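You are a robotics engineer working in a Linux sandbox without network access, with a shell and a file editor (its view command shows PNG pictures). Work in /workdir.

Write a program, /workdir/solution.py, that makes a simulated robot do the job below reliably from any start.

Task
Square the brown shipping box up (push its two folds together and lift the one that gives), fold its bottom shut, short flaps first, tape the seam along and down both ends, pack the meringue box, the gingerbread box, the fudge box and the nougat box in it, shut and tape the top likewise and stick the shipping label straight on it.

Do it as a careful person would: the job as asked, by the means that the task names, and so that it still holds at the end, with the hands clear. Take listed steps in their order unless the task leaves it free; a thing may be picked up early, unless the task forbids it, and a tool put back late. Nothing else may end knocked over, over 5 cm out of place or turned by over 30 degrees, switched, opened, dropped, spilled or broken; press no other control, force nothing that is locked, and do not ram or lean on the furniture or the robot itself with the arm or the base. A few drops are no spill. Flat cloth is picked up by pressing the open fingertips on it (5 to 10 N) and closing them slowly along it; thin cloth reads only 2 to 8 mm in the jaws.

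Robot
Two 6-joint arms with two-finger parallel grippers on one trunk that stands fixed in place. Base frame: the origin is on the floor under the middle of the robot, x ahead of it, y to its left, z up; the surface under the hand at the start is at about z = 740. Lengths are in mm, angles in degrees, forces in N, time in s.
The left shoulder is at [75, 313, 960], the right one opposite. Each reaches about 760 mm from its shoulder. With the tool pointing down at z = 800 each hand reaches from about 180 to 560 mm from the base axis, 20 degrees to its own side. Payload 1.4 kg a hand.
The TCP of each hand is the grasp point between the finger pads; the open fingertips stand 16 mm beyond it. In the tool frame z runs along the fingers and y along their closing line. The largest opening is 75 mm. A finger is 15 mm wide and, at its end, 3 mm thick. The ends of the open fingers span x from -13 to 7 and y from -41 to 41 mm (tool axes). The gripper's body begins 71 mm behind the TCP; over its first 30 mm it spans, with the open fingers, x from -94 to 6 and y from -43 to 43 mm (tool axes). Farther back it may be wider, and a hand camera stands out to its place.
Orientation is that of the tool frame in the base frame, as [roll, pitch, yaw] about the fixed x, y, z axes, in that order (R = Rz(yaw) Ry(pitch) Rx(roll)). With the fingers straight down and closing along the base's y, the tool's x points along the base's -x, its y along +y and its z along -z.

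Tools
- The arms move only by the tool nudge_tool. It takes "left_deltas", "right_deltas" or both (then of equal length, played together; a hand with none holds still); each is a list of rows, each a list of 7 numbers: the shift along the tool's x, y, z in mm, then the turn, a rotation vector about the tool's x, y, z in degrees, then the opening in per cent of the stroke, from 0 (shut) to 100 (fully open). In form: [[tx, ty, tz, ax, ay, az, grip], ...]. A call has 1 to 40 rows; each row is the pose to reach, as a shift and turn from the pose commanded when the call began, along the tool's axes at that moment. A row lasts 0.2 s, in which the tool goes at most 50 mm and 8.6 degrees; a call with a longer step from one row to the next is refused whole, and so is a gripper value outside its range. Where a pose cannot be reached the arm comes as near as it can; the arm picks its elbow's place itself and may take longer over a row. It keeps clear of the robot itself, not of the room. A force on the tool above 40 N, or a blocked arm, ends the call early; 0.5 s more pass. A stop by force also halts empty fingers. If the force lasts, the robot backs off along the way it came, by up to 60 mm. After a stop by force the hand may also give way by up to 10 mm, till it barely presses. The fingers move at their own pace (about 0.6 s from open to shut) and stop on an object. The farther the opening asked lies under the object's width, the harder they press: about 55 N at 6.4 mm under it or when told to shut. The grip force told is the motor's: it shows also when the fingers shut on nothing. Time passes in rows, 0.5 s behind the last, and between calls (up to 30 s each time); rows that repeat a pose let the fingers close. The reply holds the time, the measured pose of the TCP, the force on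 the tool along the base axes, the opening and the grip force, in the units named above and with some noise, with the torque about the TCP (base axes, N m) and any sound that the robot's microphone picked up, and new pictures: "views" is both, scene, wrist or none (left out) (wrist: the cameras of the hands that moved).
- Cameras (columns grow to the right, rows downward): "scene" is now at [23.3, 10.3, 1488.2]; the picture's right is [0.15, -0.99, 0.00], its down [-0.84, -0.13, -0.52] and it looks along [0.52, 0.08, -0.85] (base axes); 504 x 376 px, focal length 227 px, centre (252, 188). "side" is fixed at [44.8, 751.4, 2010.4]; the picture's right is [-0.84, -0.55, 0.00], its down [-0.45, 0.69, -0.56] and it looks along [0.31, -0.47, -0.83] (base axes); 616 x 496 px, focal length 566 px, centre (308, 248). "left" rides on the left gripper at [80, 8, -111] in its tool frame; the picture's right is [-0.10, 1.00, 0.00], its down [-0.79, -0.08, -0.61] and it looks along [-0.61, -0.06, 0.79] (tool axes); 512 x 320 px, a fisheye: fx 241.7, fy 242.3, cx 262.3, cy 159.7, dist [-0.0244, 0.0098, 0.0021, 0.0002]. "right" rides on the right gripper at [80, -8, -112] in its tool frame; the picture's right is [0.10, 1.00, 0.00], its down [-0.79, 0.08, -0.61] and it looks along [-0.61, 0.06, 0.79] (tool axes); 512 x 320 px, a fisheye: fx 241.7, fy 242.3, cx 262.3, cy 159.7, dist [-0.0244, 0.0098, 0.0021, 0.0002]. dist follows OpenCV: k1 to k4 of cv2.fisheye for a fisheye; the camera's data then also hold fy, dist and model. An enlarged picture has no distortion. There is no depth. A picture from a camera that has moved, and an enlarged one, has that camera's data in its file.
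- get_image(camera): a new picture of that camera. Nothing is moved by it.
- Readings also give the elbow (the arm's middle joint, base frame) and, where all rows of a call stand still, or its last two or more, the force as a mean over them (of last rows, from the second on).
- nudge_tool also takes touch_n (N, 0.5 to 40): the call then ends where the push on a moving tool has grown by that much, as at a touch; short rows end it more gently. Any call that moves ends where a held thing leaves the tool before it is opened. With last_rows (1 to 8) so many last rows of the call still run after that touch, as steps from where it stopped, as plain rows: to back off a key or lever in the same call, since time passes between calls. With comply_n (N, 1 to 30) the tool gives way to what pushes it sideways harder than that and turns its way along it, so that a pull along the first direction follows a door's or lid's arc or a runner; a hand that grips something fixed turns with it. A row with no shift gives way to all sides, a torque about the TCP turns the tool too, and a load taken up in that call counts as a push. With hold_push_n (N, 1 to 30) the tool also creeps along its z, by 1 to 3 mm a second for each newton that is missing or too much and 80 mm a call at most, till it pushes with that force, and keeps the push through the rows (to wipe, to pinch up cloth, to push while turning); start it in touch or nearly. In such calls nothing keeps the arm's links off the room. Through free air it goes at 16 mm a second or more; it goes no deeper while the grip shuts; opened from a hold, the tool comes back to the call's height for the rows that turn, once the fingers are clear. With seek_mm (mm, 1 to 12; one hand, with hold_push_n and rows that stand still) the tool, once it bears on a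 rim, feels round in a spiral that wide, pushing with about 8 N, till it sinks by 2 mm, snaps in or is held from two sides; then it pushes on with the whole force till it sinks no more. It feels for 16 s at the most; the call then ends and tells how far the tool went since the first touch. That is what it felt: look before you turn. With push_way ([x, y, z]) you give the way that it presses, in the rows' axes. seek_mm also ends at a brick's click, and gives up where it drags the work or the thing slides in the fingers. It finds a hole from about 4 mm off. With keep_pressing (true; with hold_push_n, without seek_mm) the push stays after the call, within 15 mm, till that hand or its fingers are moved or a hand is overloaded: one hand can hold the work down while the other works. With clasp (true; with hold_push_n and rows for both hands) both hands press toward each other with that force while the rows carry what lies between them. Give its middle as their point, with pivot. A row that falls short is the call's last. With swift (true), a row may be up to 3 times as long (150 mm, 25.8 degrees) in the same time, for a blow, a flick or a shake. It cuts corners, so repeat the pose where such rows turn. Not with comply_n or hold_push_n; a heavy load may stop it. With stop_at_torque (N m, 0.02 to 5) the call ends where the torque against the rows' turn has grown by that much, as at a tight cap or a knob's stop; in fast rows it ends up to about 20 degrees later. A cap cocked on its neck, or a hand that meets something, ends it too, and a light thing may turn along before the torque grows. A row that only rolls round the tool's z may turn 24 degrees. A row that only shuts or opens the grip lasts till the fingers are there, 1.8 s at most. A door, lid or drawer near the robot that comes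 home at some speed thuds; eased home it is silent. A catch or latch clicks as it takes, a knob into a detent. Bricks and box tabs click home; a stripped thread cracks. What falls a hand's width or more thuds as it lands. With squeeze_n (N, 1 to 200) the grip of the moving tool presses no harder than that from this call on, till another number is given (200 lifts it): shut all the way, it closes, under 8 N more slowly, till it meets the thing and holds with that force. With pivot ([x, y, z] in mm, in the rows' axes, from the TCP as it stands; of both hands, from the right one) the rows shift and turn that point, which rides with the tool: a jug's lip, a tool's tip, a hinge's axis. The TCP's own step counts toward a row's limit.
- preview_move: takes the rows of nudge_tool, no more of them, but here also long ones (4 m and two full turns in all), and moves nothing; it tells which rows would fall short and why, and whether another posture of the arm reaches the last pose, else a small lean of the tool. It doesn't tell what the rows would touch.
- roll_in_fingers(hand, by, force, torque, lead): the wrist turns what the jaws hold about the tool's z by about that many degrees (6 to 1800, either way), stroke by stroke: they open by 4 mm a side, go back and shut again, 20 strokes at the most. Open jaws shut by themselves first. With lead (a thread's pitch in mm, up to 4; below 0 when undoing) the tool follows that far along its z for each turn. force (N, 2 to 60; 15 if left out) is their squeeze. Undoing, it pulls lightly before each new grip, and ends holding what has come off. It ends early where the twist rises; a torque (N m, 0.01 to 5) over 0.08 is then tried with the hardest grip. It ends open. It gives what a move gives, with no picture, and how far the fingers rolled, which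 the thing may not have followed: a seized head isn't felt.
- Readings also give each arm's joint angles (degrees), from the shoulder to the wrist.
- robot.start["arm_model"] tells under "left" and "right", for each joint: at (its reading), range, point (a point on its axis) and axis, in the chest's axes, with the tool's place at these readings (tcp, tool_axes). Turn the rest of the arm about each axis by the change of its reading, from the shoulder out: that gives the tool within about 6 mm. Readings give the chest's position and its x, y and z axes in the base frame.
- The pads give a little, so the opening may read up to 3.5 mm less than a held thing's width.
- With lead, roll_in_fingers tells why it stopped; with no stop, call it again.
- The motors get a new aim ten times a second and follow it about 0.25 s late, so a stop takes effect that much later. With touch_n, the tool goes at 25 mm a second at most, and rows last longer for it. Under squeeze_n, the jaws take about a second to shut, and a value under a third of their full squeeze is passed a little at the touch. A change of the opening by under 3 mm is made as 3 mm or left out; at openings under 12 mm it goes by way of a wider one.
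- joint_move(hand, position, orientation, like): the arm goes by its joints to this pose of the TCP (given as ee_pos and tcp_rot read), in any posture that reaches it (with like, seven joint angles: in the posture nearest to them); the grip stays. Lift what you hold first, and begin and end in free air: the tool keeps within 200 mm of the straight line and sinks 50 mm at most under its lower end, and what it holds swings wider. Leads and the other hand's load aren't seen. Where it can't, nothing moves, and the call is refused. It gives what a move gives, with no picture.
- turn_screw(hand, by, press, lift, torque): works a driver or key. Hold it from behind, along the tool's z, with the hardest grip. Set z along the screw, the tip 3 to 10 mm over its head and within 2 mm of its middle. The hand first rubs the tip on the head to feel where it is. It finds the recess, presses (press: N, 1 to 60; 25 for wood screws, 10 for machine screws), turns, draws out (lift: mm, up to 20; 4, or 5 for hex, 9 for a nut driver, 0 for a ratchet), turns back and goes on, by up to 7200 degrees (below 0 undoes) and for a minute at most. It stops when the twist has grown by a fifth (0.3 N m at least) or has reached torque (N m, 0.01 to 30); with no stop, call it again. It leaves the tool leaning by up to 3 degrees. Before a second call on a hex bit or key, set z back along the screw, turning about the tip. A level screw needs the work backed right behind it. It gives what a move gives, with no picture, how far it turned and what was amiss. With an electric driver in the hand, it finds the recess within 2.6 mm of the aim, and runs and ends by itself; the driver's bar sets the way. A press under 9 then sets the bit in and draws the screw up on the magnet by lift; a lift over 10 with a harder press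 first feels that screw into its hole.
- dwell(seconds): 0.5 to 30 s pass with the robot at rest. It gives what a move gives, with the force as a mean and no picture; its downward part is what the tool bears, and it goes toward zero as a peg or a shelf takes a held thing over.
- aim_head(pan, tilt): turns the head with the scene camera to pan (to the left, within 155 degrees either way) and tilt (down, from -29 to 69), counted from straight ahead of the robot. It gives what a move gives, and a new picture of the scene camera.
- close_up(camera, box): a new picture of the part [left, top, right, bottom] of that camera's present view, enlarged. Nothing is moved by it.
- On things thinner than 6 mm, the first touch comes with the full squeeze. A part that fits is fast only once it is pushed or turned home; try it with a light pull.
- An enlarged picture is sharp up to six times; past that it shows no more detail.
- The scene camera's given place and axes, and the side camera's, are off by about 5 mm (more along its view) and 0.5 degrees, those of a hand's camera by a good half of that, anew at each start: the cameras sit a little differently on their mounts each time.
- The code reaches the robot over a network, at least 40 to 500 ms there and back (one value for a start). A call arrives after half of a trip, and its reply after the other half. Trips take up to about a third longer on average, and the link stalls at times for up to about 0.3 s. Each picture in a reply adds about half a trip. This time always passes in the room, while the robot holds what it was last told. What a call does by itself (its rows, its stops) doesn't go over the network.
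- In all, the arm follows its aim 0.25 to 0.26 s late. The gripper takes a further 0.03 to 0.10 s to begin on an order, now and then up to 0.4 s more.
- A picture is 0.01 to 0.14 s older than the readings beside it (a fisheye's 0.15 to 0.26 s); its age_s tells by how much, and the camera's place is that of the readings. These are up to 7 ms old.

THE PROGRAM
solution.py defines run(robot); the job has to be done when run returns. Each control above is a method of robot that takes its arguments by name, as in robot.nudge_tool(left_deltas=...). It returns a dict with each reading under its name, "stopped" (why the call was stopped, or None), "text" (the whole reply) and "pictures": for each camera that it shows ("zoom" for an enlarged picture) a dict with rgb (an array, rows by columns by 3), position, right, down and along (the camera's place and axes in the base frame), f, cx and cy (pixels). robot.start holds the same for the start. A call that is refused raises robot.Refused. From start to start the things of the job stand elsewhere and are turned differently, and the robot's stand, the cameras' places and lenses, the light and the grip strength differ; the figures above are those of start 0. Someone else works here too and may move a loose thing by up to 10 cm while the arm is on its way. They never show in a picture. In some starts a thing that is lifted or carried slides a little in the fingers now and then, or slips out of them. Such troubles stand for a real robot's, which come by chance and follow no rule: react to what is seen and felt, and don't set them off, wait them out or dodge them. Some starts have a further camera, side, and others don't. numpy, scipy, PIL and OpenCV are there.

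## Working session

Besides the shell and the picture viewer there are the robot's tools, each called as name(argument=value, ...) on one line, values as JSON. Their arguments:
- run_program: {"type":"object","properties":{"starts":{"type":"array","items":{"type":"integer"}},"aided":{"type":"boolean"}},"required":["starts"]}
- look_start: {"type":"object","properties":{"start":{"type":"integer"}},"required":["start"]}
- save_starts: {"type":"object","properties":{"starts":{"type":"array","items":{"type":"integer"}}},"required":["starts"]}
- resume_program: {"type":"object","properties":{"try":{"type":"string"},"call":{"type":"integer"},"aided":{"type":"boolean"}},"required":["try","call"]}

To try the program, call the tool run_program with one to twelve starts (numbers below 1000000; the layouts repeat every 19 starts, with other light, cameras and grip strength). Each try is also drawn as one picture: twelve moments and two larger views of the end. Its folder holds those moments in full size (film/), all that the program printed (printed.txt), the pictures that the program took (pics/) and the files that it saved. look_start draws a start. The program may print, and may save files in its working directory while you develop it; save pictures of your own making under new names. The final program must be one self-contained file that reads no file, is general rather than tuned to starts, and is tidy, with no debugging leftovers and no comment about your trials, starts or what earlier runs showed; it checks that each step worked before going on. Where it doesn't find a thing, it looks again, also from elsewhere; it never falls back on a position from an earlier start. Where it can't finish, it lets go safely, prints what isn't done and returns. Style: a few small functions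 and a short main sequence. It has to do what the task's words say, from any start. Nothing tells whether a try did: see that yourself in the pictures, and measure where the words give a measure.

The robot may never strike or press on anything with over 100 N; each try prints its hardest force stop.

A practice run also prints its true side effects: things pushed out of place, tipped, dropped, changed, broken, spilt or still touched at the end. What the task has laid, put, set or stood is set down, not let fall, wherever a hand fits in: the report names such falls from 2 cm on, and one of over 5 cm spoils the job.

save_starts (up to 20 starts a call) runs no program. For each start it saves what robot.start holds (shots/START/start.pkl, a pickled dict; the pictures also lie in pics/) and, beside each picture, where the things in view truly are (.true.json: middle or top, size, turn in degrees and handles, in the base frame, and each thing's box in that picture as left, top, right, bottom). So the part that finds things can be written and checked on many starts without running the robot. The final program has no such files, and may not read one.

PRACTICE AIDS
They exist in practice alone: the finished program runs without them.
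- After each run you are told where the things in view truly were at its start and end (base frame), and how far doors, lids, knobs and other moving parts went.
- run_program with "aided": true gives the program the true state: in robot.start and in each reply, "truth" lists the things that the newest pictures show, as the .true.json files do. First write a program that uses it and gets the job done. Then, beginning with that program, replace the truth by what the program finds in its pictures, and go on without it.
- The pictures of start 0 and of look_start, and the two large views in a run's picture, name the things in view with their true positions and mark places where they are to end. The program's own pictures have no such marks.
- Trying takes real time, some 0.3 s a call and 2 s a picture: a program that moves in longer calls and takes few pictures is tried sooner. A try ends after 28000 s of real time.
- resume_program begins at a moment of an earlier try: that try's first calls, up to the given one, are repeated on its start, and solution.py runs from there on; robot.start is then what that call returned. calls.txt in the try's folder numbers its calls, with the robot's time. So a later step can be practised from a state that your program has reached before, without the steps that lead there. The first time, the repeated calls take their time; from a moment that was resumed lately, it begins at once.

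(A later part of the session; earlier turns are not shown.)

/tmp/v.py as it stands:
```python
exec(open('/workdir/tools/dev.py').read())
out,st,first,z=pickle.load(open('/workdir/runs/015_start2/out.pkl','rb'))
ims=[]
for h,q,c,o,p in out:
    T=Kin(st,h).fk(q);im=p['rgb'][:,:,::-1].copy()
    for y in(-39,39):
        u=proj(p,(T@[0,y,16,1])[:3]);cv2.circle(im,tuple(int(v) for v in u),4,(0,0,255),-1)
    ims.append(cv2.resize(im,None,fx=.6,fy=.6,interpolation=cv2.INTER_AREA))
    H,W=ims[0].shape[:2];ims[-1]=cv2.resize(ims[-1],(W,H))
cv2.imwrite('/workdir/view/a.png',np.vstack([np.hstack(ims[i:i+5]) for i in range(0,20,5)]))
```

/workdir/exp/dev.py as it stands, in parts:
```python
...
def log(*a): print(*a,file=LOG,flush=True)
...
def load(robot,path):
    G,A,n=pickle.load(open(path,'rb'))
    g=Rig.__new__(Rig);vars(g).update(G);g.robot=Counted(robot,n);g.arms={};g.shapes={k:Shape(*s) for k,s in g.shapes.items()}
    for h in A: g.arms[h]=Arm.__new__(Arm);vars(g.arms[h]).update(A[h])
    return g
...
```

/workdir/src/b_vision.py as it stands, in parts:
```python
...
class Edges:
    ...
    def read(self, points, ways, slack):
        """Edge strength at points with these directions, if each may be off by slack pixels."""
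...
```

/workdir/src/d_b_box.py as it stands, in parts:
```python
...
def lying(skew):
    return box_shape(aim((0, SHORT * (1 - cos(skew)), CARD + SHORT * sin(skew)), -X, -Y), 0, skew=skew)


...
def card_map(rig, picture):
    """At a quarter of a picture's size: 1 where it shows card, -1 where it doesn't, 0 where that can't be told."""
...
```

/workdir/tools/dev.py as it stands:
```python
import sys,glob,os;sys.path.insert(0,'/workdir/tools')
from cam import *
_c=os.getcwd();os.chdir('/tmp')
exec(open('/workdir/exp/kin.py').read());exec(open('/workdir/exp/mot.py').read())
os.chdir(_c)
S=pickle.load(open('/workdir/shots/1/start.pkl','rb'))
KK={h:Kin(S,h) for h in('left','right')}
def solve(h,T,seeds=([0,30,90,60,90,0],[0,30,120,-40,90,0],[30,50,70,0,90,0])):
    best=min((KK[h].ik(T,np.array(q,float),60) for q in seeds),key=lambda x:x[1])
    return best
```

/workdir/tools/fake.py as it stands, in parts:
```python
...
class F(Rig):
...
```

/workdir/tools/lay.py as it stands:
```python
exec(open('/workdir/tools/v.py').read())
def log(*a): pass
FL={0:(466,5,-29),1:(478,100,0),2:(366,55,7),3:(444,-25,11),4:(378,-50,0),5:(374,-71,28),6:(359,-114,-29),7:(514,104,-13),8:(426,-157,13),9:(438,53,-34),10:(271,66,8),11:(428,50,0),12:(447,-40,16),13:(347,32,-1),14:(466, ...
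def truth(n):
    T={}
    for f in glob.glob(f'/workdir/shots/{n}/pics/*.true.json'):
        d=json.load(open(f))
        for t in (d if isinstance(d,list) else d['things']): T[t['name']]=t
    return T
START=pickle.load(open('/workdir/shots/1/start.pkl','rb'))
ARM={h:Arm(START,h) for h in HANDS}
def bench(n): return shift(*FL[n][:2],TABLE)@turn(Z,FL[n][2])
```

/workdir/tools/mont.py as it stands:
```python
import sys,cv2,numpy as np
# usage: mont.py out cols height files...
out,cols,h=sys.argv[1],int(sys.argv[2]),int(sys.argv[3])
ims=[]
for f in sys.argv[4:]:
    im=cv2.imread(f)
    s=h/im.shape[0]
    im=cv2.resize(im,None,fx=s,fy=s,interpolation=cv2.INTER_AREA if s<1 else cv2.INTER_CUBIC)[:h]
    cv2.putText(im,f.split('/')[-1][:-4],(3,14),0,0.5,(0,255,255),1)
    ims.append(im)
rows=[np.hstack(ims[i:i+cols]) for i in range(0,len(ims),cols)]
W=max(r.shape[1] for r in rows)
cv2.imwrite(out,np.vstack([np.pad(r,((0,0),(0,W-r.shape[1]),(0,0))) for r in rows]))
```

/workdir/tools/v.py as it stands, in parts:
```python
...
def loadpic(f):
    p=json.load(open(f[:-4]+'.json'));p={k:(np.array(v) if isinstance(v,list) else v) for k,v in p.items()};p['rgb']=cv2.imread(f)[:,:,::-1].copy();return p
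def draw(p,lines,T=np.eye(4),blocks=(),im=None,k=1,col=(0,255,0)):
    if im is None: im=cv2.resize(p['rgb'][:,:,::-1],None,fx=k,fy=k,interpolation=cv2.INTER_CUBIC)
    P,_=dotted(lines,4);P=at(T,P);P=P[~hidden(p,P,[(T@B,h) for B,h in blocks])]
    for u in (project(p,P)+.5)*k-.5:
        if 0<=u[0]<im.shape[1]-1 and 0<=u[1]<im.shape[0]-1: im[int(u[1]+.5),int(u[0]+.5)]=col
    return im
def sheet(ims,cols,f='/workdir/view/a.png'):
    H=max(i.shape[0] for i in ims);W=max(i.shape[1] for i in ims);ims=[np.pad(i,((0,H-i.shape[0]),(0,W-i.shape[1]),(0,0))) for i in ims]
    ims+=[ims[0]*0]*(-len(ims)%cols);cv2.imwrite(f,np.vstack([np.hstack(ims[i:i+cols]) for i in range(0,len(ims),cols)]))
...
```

View /workdir/view/a.png

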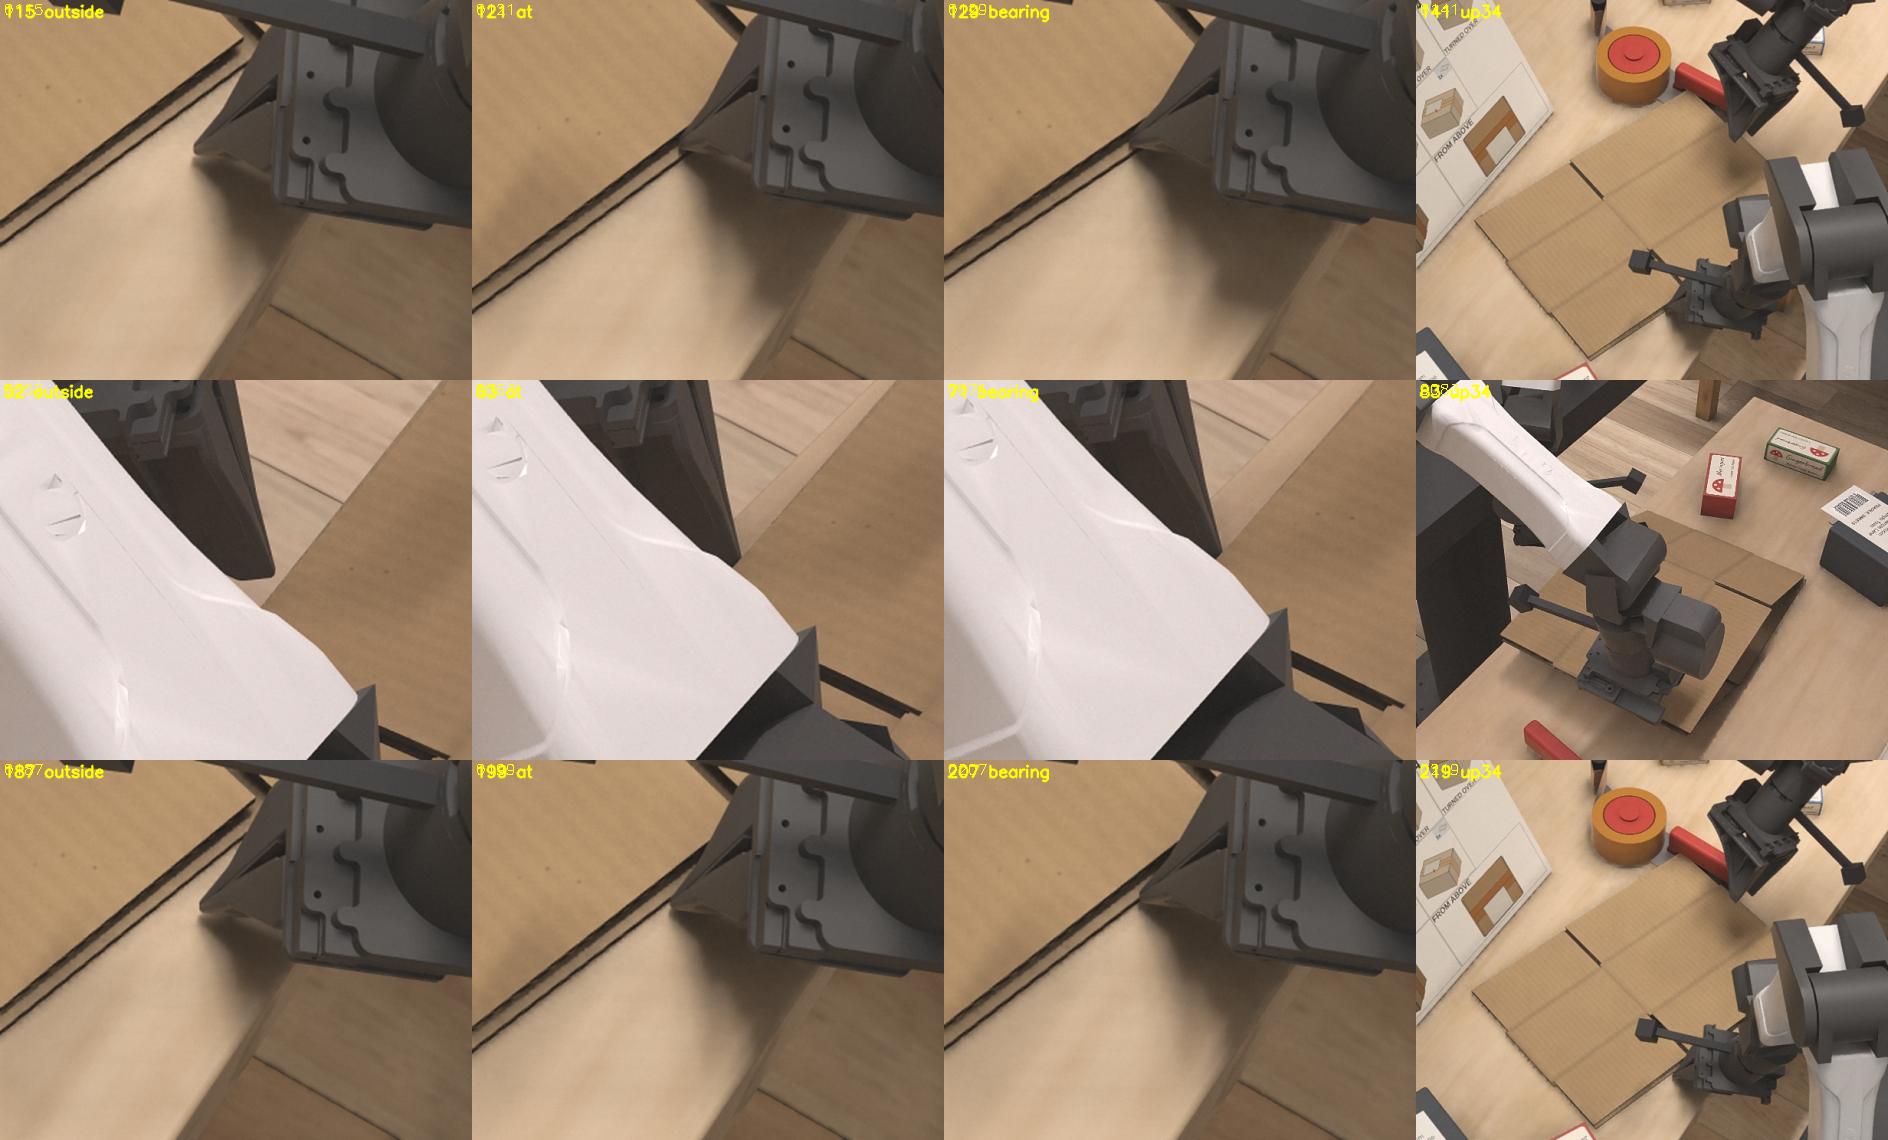

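```bash
cd /workdir && sed -n '/== 3/,/GAVE/p' runs/096_start7/log.txt | grep '^#.*\(pinned\|up\|held\|bearing\)' | cut -c1-200;  sed -n '/== 3/,/== 4/p' runs/096_start10/log.txt | grep '^#.*\(pinned\|up\|held\|bearing\)' | cut -c1-200; python3 - <<'EOF'
import cv2,glob,numpy as np,re
def grab(run,tags):
    out=[]
    for l in open(f'runs/{run}/log.txt'):
        m=re.match(r'#(\d+) (\S+)',l)
        if m and m[2] in tags: out.append(f'runs/{run}/s/{int(m[1]):04d}.png')
    return out
a=grab('096_start0',('pinned','up7','up15'))[:3]+grab('096_start0',('pinned','up7','up15'))[6:9]+grab('096_start7',('pinned','up7','up15'))[:6]
open('/tmp/fl','w').write(' '.join(a))
EOF
python3 tools/mont.py view/a.png 3 480 $(cat /tmp/fl)
```

```text
#72 bearing |  | in None None | tips [402.1 191.5 738.5] [445.6 -67.  746.9] | F [-2  2 20] [ 3  2 -2]
#76 pinned |  | in None None | tips [402.7 192.2 738.9] [442.2 -41.6 748.4] | F [-3  0 19] [-3 -4  1]
#78 up7 |  | in None None | tips [403.  192.  739.1] [448.7 -37.7 764.1] | F [-2  0 21] [ 0 -2 -6]
#80 up15 |  | in None None | tips [403.  192.  739.1] [448.9 -34.9 783.3] | F [-3  0 20] [ 0 -3 -6]
#82 up25 |  | in None None | tips [404.8 192.7 739.3] [461.3 -16.8 825.6] | F [-3  0 18] [ 0 -2 -5]
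#84 up34 |  | in None None | tips [404.8 192.7 739.3] [459.9  -3.8 843.5] | F [-3  0 18] [ 0 -2 -5]
#86 up42 |  | in None None | tips [404.5 192.9 738.8] [459.9  10.  858.9] | F [-3  0 18] [ 0 -2 -4]
#88 held! |  | in None None | tips [404.9 193.  739.1] [460.2  10.7 860.6] | F [-2  0 18] [ 1 -1 -4]
#146 bearing |  | in None None | tips [397.8 187.7 739.1] [472.7 -57.2 747.9] | F [-2  1 21] [ 2  1 -2]
#150 pinned |  | in None None | tips [398.1 189.  739.1] [462.6 -30.9 747.3] | F [-2  1 19] [ 0 -2  0]
#152 up7 |  | in None None | tips [398.1 189.  739.1] [472.8 -22.9 766.5] | F [-3  0 20] [ 0 -1 -4]
#154 up15 |  | in None None | tips [398.2 189.3 738.9] [477.1 -15.9 790.6] | F [-3  1 20] [ 1 -1 -5]
#156 up25 |  | in None None | tips [398.2 189.3 738.9] [476.3  -5.1 815.2] | F [-3  0 19] [ 1 -2 -5]
#158 up34 |  | in None None | tips [398.  188.7 738.9] [475.   10.  837.5] | F [-2  1 19] [ 1 -2 -4]
#160 up42 |  | in None None | tips [398.  188.7 738.9] [476.2  24.3 857.4] | F [-2  0 19] [-4 -4 -3]
#162 held! |  | in None None | tips [398.2 189.  739. ] [475.2  24.5 856.9] | F [-2  1 20] [-5 -5 -1]
#215 bearing |  | in None None | tips [405.3 185.2 738.7] [452.7 -74.3 746.6] | F [-1  0 18] [1 2 0]
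#219 pinned |  | in None None | tips [405.5 186.1 738.7] [451.7 -70.1 747.2] | F [-1  0 17] [2 0 4]
#221 up7 |  | in None None | tips [405.4 185.8 738.8] [447.2 -54.4 756.2] | F [-2  1 18] [ 0 -2 -7]
#223 up15 |  | in None None | tips [405.4 185.8 738.8] [451.2 -52.8 778.1] | F [-1  0 18] [-1 -3 -7]
#225 up25 |  | in None None | tips [405.4 185.8 738.8] [458.6 -33.9 815.2] | F [-1  1 19] [ 0 -2 -6]
#227 up34 |  | in None None | tips [405.9 185.9 739.1] [460.  -22.1 835.9] | F [-2  0 18] [ 0 -2 -4]
#229 up42 |  | in None None | tips [405.9 185.9 739.1] [461.   -7.3 852.5] | F [-1  1 18] [ 0 -1 -5]
#231 held! |  | in None None | tips [405.5 186.1 738.9] [460.5  -7.  853.2] | F [-2 -1 18] [ 1 -2 -4]
#94 bearing |  | in None None | tips [307.6  89.1 741.9] [ 409.5 -151.5  752.5] | F [-2 -1 19] [ 2  0 -4]
#98 pinned |  | in None None | tips [307.9  89.3 741.7] [ 401.7 -142.9  752. ] | F [-3 -1 19] [2 1 1]
#100 up7 |  | in None None | tips [307.4  89.9 741.4] [ 399.4 -139.8  762.2] | F [-3 -2 18] [-1 -4 -7]
#102 up15 |  | in None None | tips [307.4  89.9 741.4] [ 400.2 -137.2  781.1] | F [-3  0 18] [ 0 -3 -7]
#104 up25 |  | in None None | tips [307.9  89.8 741.6] [ 401.2 -130.6  806.8] | F [-2 -1 18] [ 0 -3 -8]
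#106 up34 |  | in None None | tips [307.9  89.8 741.6] [ 401.4 -121.1  827. ] | F [-3 -1 18] [ 0 -5 -7]
#108 up42 |  | in None None | tips [308.1  90.  741.8] [ 402.8 -109.   847.3] | F [-4 -1 18] [-1 -4 -6]
#110 held! |  | in None None | tips [308.2  89.4 742. ] [ 403.3 -107.8  848.3] | F [-3 -1 18] [-1 -4 -6]
#157 held! |  | in None None | tips [ 256.1  481.6 1004. ] [433.4 -23.4 850.5] | F [ 0  0 -3] [-5 -6  9]
```

View /workdir/view/a.png

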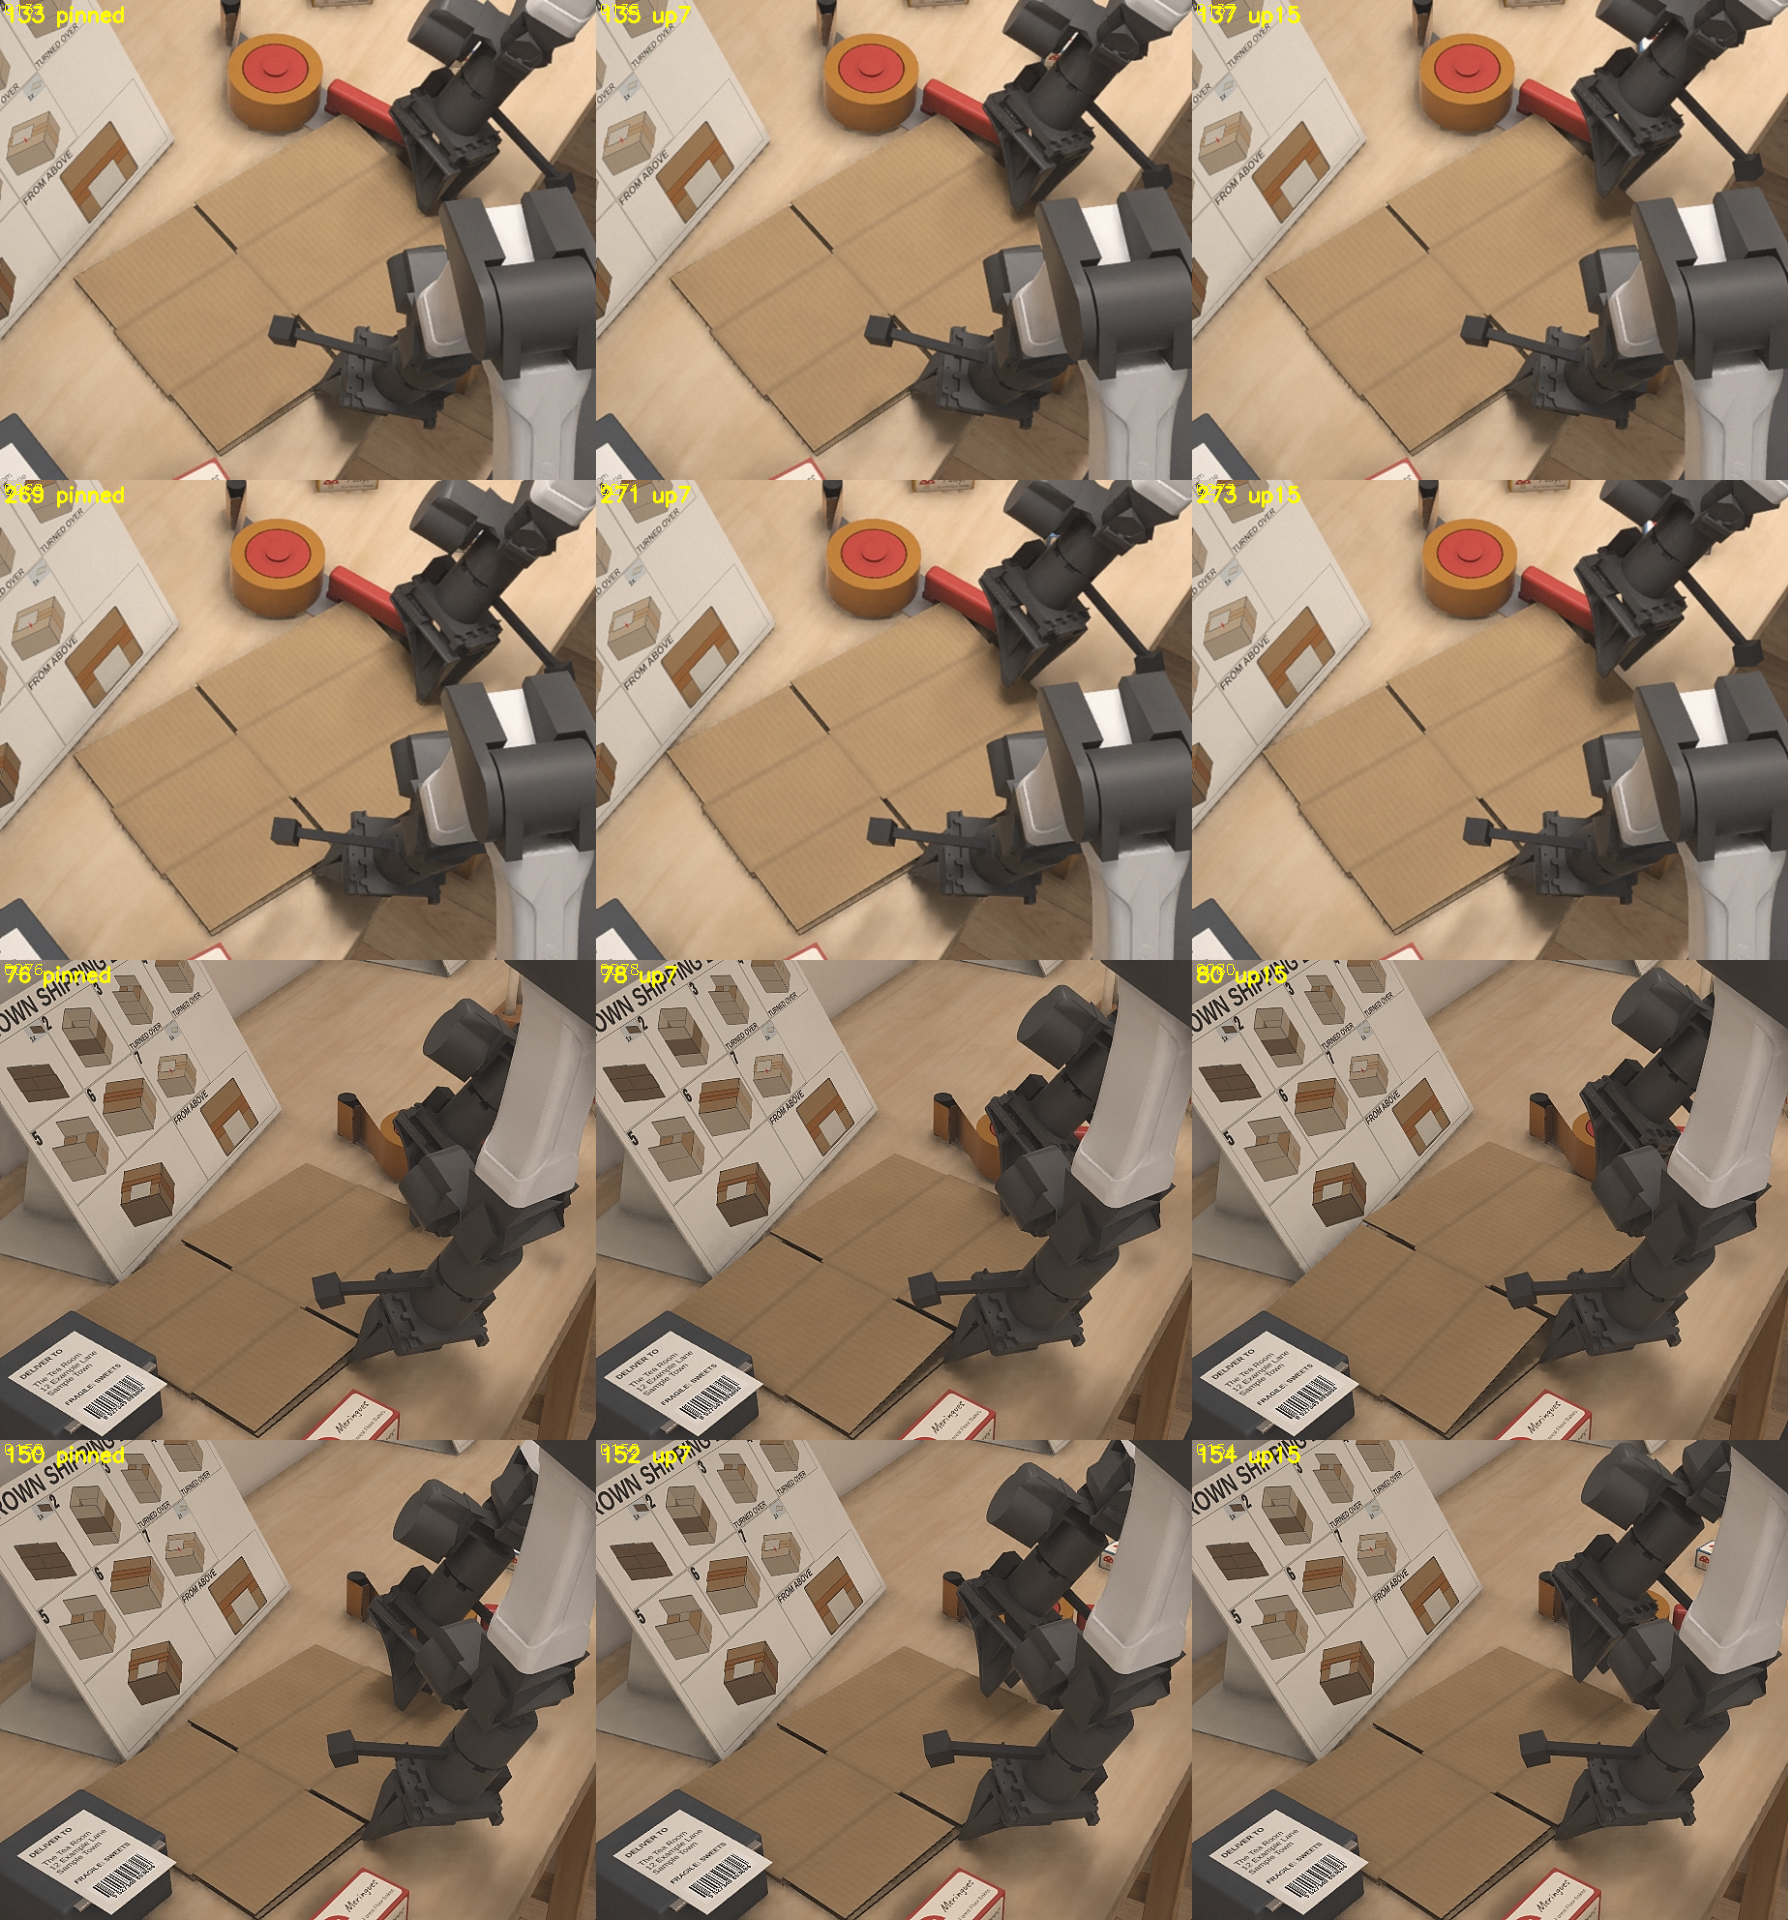

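```bash
cd /workdir && python3 - <<'EOF'
import cv2,numpy as np
ims=[]
for n in (129,133,135,137,207,211,213,215):
    im=cv2.imread(f'runs/096_start0/s/{n:04d}.png');h,w=im.shape[:2]
    ims.append(cv2.resize(im[int(.12*h):int(.55*h),int(.55*w):int(.92*w)],(460,460),interpolation=cv2.INTER_CUBIC))
print(im.shape)
cv2.imwrite('view/a.png',np.vstack([np.hstack(ims[:4]),np.hstack(ims[4:])]))
EOF
```

```text
(496, 616, 3)
```

View /workdir/view/a.png

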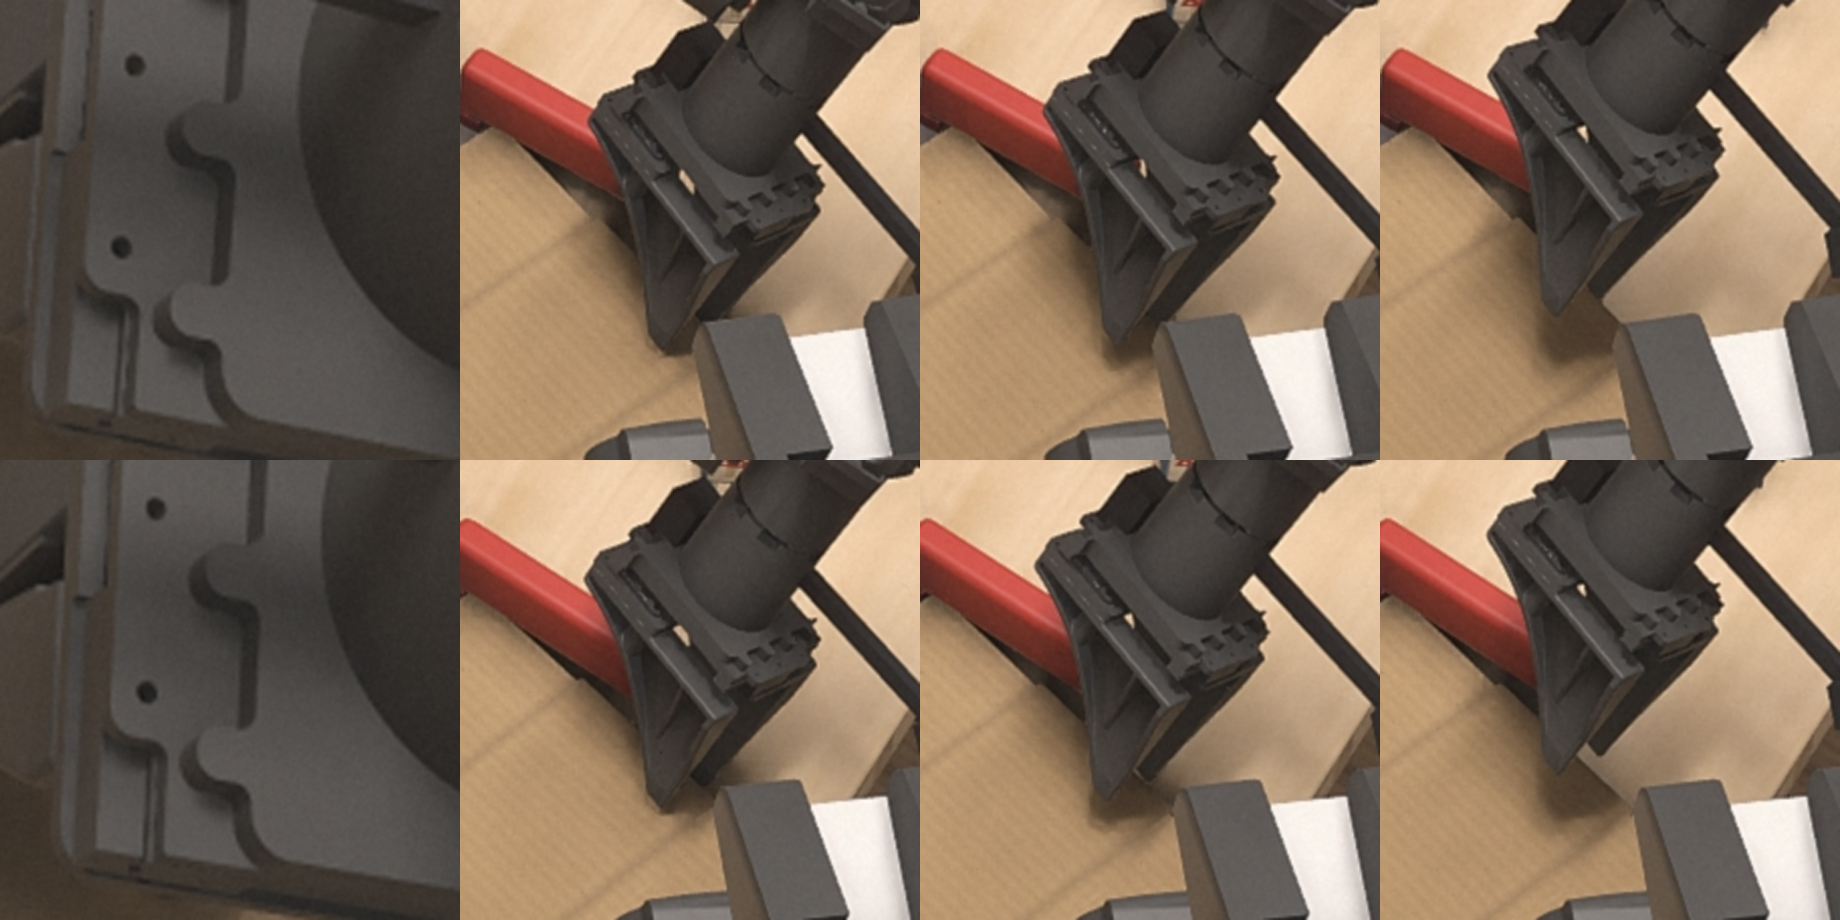

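```bash
cd /workdir && ls runs/096_start8/pics | head -30 | tr '\n' ' '; cat tools/v.py; cat tools/fake.py | head -60
```

```text
000_left.json 000_left.png 000_right.json 000_right.png 000_scene.json 000_scene.png 000_side.json 000_side.png 004_scene.json 004_scene.png 005_zoom.json 005_zoom.png 006_zoom.json 006_zoom.png 007_zoom.json 007_zoom.png 011_scene.json 011_scene.png 012_zoom.json 012_zoom.png 013_zoom.json 013_zoom.png 014_zoom.json 014_zoom.png 018_scene.json 018_scene.png 019_zoom.json 019_zoom.png 020_zoom.json 020_zoom.png import glob,pickle,sys,time,json,os
for f in sorted(glob.glob('/workdir/src/[a-y]_*.py')): exec(compile(open(f).read(),f,'exec'))
np.set_printoptions(precision=1,suppress=True,linewidth=200)
def loadpic(f):
    p=json.load(open(f[:-4]+'.json'));p={k:(np.array(v) if isinstance(v,list) else v) for k,v in p.items()};p['rgb']=cv2.imread(f)[:,:,::-1].copy();return p
def draw(p,lines,T=np.eye(4),blocks=(),im=None,k=1,col=(0,255,0)):
    if im is None: im=cv2.resize(p['rgb'][:,:,::-1],None,fx=k,fy=k,interpolation=cv2.INTER_CUBIC)
    P,_=dotted(lines,4);P=at(T,P);P=P[~hidden(p,P,[(T@B,h) for B,h in blocks])]
    for u in (project(p,P)+.5)*k-.5:
        if 0<=u[0]<im.shape[1]-1 and 0<=u[1]<im.shape[0]-1: im[int(u[1]+.5),int(u[0]+.5)]=col
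    return im
def sheet(ims,cols,f='/workdir/view/a.png'):
    H=max(i.shape[0] for i in ims);W=max(i.shape[1] for i in ims);ims=[np.pad(i,((0,H-i.shape[0]),(0,W-i.shape[1]),(0,0))) for i in ims]
    ims+=[ims[0]*0]*(-len(ims)%cols);cv2.imwrite(f,np.vstack([np.hstack(ims[i:i+cols]) for i in range(0,len(ims),cols)]))
def things(r): return {t['name'].replace('brown shipping box','').strip():t for t in r.get('truth',[])}
exec(open('/workdir/tools/lay.py').read())
def log(*a): print('   ',*a)
class F(Rig):
    def __init__(s,cam,pics):
        s.robot=type('R',(),{'start':START});Rig.__init__(s,s.robot);s.camera=cam;s.pics=list(pics)
        for a in s.arms.values(): a.read=PARKED.copy()
    def look(s,*a): return s.pics.pop(0) if len(s.pics)>1 else s.pics[0]
```

```bash
cd /workdir && cat > /tmp/a.py <<'EOF'
exec(open('/workdir/tools/fake.py').read())
d='runs/096_start8/pics/'
cam=loadpic(d+'004_scene.png');ims=[]
for n in (5,6,7):
    p=loadpic(d+'%03d_zoom.png'%n);g=F(cam,[p]);c=card_map(g,p)
    ims+=[draw(p,lying(3).lines,bench(8),lying(3).solids),cv2.cvtColor(cv2.resize(np.uint8(c*127+128),p['rgb'].shape[1::-1]),cv2.COLOR_GRAY2BGR)]
sheet(ims[::2]+ims[1::2],3)
EOF
python3 /tmp/a.py
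```

```text
(no output)
```

View /workdir/view/a.png

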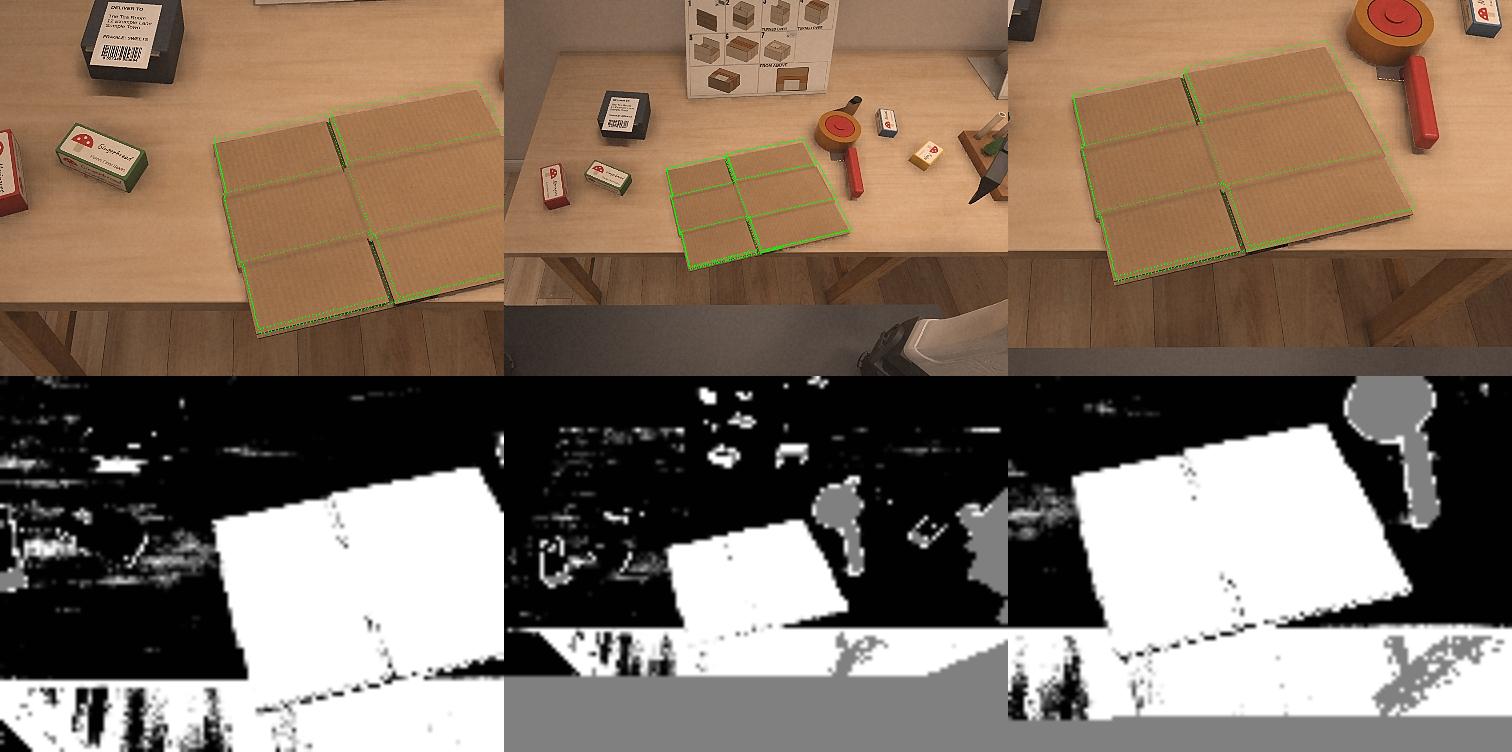

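```bash
cd /workdir && sed -n '/== 7/,/GAVE/p' runs/096_start17/log.txt | grep -v '^\[' | cut -c1-220 | head -60; echo; sed -n '/== 8/,/GAVE/p' runs/096_start10/log.txt | cut -c1-220 | head -40; python3 -c "
import numpy as np,glob
np.set_printoptions(precision=1,suppress=True,linewidth=200)
for f in sorted(glob.glob('cache/*')): print(f,np.load(f))"
```

```text
== 7 tape call 261 t=567 17:49
search (44, 88, 52, 88) [443.7 -21.2 871. ] 67.2 0.46 0.8 (44, 88, 52, 88):1.46 (90, 90, 90, 90):1.34
flaps (45, 88, 51, 88) [442.6 -18.6 871. ] 67.5 0.46
easiest 2 -15 1.8
found tape gun [ 489.5 -312.6  769. ] -7.9 0.75 0.82
easiest 0  0.0
confirm tape gun [ 0.2 -2.2] 0.84 [ 0.2 -2.5] 0.84
see gun right [-7.4  3.4 -3.9] [-0.  -0.3 -3.7] 0.79
see gun right [ 1.2  0.4 -0.8] [-0.   0.3 -2.7] 0.83
see gun left [-2.8  3.1  0.3] [ 0.  -0.3 -4.8] 0.76
see gun right [-0.8  0.4 -1.5] [-0.   1.  -1.9] 0.77
confirm shipping box [ 1.3 -4.5] 0.47 [ 1.2 -4.3] 0.46
   gun [ 643.6 -102.5 1173.6] [593.8 -77.5 948.9] box [442.6 -18.6 871. ] []
#333 shut! -5.8 |  | in None None | tips [360.9  16.2 917.7] [ 642.8  -93.  1128. ] | F [-1  1 22] [-14  -2  -8]
   gun [ 636.1  -98.8 1076.4] [578.8 -75.2 853.3] box [442.6 -18.6 871. ] []
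#340 before! |  | in None None | tips [363.6  15.2 920.6] [ 633.8  -89.5 1030.8] | F [-2 -2 19] [-3  0 -8]
   gun [ 616.5  -88.  1131.1] [547.1 -63.7 911.6] box [442.6 -18.6 871. ] []
#351 wall1! |  | in None None | tips [359.3  18.7 920.4] [ 611.7  -78.5 1085.8] | F [-3 -1 20] [  6  -1 -10]
   gun [ 464.9  -30.3 1166.6] [480.1 -34.1 935.7] box [442.6 -18.6 871. ] []
#382 mid! |  | in None None | tips [361.9  16.5 920.6] [ 477.   -26.6 1121.8] | F [ 1 -2 12] [7 0 9]
bear {'left': array([-3.2,  2.2, -4.8])}
   gun [ 205.    79.3 1047.1] [326.3  25.1 857.5] box [442.6 -18.6 871. ] []
#424 down! |  | in None None | tips [444.8  44.5 917.7] [ 237.    73.3 1013.8] | F [ 4 -1 18] [-5  3  2]
  #425 heard: snap
route right 13 (0, 30) 13.97926159463654 21.12250453426475
search (90, 90, 90, 90) [446.8 -15.1 871. ] 67.6 0.4 0.85 (90, 90, 90, 90):1.40
flaps (90, 90, 90, 90) [443.2 -13.6 871. ] 67.4 0.43
tape [55. 52. 51. 54. 52. 52. 52. 51. 50. 51. 49. 49. 50. 50. 50. 48. 49. 48. 47. 48. 49. 30. 28. 29.]
== 8 put_gun call 439 t=900 17:55
easiest 0  0.0
see gun right [4.4 2.2 2.3] [-0.  -1.  -3.3] 0.75
see gun right [ 1.6 -2.  -0.8] [ 0.   0.4 -3. ] 0.75
STOP stopped in row 3 (left hand): the arm was blocked; the commanded pose is now the measured one []
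MISS put_gun stopped in row 3 (left hand): the arm was blocked; the commanded pose is now the measured one
#466 miss! |  | in None None | tips [ 323.2   -8.4 1082.1] [ 370.5  -52.3 1127. ] | F [0 0 0] [1 0 0]
route left 24 (0, 29) 25.001100232933183 17.117984469099966
easiest 0  0.0
route left 13 (np.float64(3.308831161686193), 26) 17.117984469099966 99.27717643157433
STOP stopped in row 5 (left hand): the arm was blocked; the commanded pose is now the measured one []
MISS put_gun stopped in row 5 (left hand): the arm was blocked; the commanded pose is now the measured one
#478 miss! |  | in None None | tips [ 321.2   -9.5 1078.5] [ 259.5 -482.7  997.7] | F [ 0  0 -1] [0 0 0]
route left 15 (np.float64(3.00815663252736), 22) 99.27953695528223 17.117984469099966
easiest 0  0.0
route left 13 (np.float64(3.308831161686193), 26) 17.117984469099966 99.27717643157433
STOP stopped in row 5 (left hand): the arm was blocked; the commanded pose is now the measured one []
MISS put_gun stopped in row 5 (left hand): the arm was blocked; the commanded pose is now the measured one
GAVE UP

== 8 put_gun call 455 t=778 17:53
easiest 0  0.0
route right 7 (0, 24) 18.13209962210137 106.5084060993778
see gun right [ 2.7  0.2 -0.5] [-0.  -0.2  0.4] 0.74
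see gun right [-1.8 -0.3 -0.2] [ 0.  -0.  -3.4] 0.76
see gun left [ 0.6 -2.1  0.2] [-0.  -1.   2.7] 0.75
STOP None ["left hand out of reach, approached as far as the arm can: row 1 (row 1: the arm can't take that pose from this posture; short by 0.0 mm and 4.0 degrees)"]
see gun right [-2.5 -2.4  0. ] [ 0.   0.5 -2.1] 0.76
found tape gun [ 345.4 -278.6  769. ] -3.6 0.73 0.84
== 9 turn_over call 513 t=882 17:55
search (90, 90, 90, 90) [447.   -1.5 871. ] 65.9 0.49 0.9 (90, 90, 90, 90):1.49
flaps (90, 90, 90, 90) [446.8  -1.3 871. ] 65.9 0.49
easiest 0 -5 0.0
easiest 0 45 0.0
confirm shipping box [0.  0.4] 0.5 [0.1 0.2] 0.5
#528 lift! |  | in None None | tips [438.6  85.9 872.1] [375.8 -64.6 887.6] | F [10  5 -3] [-3 -6 -6]
#532 turned! |  | in None None | tips [401.3  89.2 920.4] [337.7 -62.6 920.3] | F [-7  5 -1] [-8 -4 -3]
search (0, 0, 0, 0) [407.5   0.7 792.5] 66.7 0.48 0.82 (0, 0, 0, 0):1.48
flaps (0, 0, 3, 0) [407.4   0.9 792.5] 66.8 0.49
== 10 pack call 541 t=936 17:56
search (0, 0, 0, 0) [407.4   0.9 792.5] 66.8 0.49 0.83 (0, 0, 0, 0):1.49
flaps (0, 0, 3, 0) [407.4   0.8 792.5] 66.7 0.5
easiest 0 -5 0.0
#560 moved! |  | in None None | tips [321.6  -3.2 893.2] [ 253.9 -484.9 1003.5] | F [ 1 -2  2] [-2  4 -2]
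search (0, 0, 0, 0) [408.6  -6.4 792.5] 15.1 0.54 0.86 (0, 0, 0, 0):1.54
flaps (0, 0, 0, 0) [408.7  -6.5 792.5] 15.1 0.54
easiest 0 -5 0.0
found meringue box [214.8 354.  740. ] -93.4 0.77 0.89
easiest 1 [57] 2.5
confirm meringue box [ 1.2 -2.3] 0.79 [ 0.9 -2.4] 0.79
STOP None ["left hand out of reach, approached as far as the arm can: row 1 (row 1: the arm would meet the robot's body; short by 12.0 mm and 1.0 degrees)"]
MISS pack it found no way there; nothing moved
#573 miss! |  | in None None | tips [205.7 371.6 832.1] [ 254.3 -485.7 1004. ] | F [0 3 3] [-2  2 -1]
MISS pack it found no way there; nothing moved
#575 miss! |  | in None None | tips [205.7 371.6 832.1] [ 254.3 -485.7 1004. ] | F [0 3 3] [-2  2 -1]
MISS pack it found no way there; nothing moved
GAVE UP
cache/0_left.npy [-0.2  0.   0.7  0.4 -3.2  0.8 -4.8 14.6  1.6]
cache/0_right.npy [ 0.  -0.3  0.8 -0.1  0.3  1.3 -7.2  6.6 -4.7]
cache/10_left.npy [ 0.3 -0.   1.   0.8  1.1  2.   3.3 -1.3  2.7]
cache/10_right.npy [ 0.5 -0.4  1.6 -2.1  1.6 -1.5 -4.   1.2  3.3]
cache/14_left.npy [-0.   0.1  0.4 -2.  -2.4 -2.4 -6.2  5.7  2.1]
cache/14_right.npy [ 0.2  0.5  0.1 -0.9  2.1  0.5 -7.4  3.6  0.2]
cache/15_left.npy [ 0.2  0.2  0.8 -0.2 -0.7 -2.7  1.2  7.2  3.7]
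cache/15_right.npy [ -0.6  -0.1   0.1  -2.7  -2.    1.4 -12.3   3.   -4.5]
cache/17_left.npy [ 0.  -0.1  1.3  2.8 -1.5 -0.1 17.2  0.8 -1.9]
cache/17_right.npy [-0.4 -0.4  1.4 -1.2 -1.1 -1.1 -2.1 -3.   0.3]
cache/1_left.npy [ 0.   0.2  0.7  0.3 -1.2 -1.9 -5.  -2.3  1.3]
cache/1_right.npy [ -0.6   0.1   0.1  -4.   -1.1   2.7 -26.1  -7.4  -1.2]
cache/2_left.npy [ 0.5 -0.1  1.   0.5  0.4 -2.5  3.6 -0.6  2.1]
cache/2_right.npy [ -0.1  -0.    0.9  -2.7   0.    5.8 -11.7  -4.7   1.6]
cache/4_left.npy [-0.2  0.1  0.8  1.7  0.4 -1.2  2.6 -4.6  0.9]
cache/4_right.npy [ 1.   0.2  0.6 -2.5  0.6 -1.6 -8.3 -5.5  2.6]
cache/6_left.npy [-0.5 -0.1  1.1  3.4 -1.9 -7.9 14.   9.1  1.5]
cache/6_right.npy [ 0.4 -0.5  1.4  0.9  1.1  6.6  7.   7.7 -0.3]
cache/7_left.npy [ 1.2  0.   1.1  1.2  2.3 -0.9  8.7  6.4  3. ]
cache/7_right.npy [  0.1  -0.1   0.7  -7.    0.    2.  -28.    2.    1.1]
```

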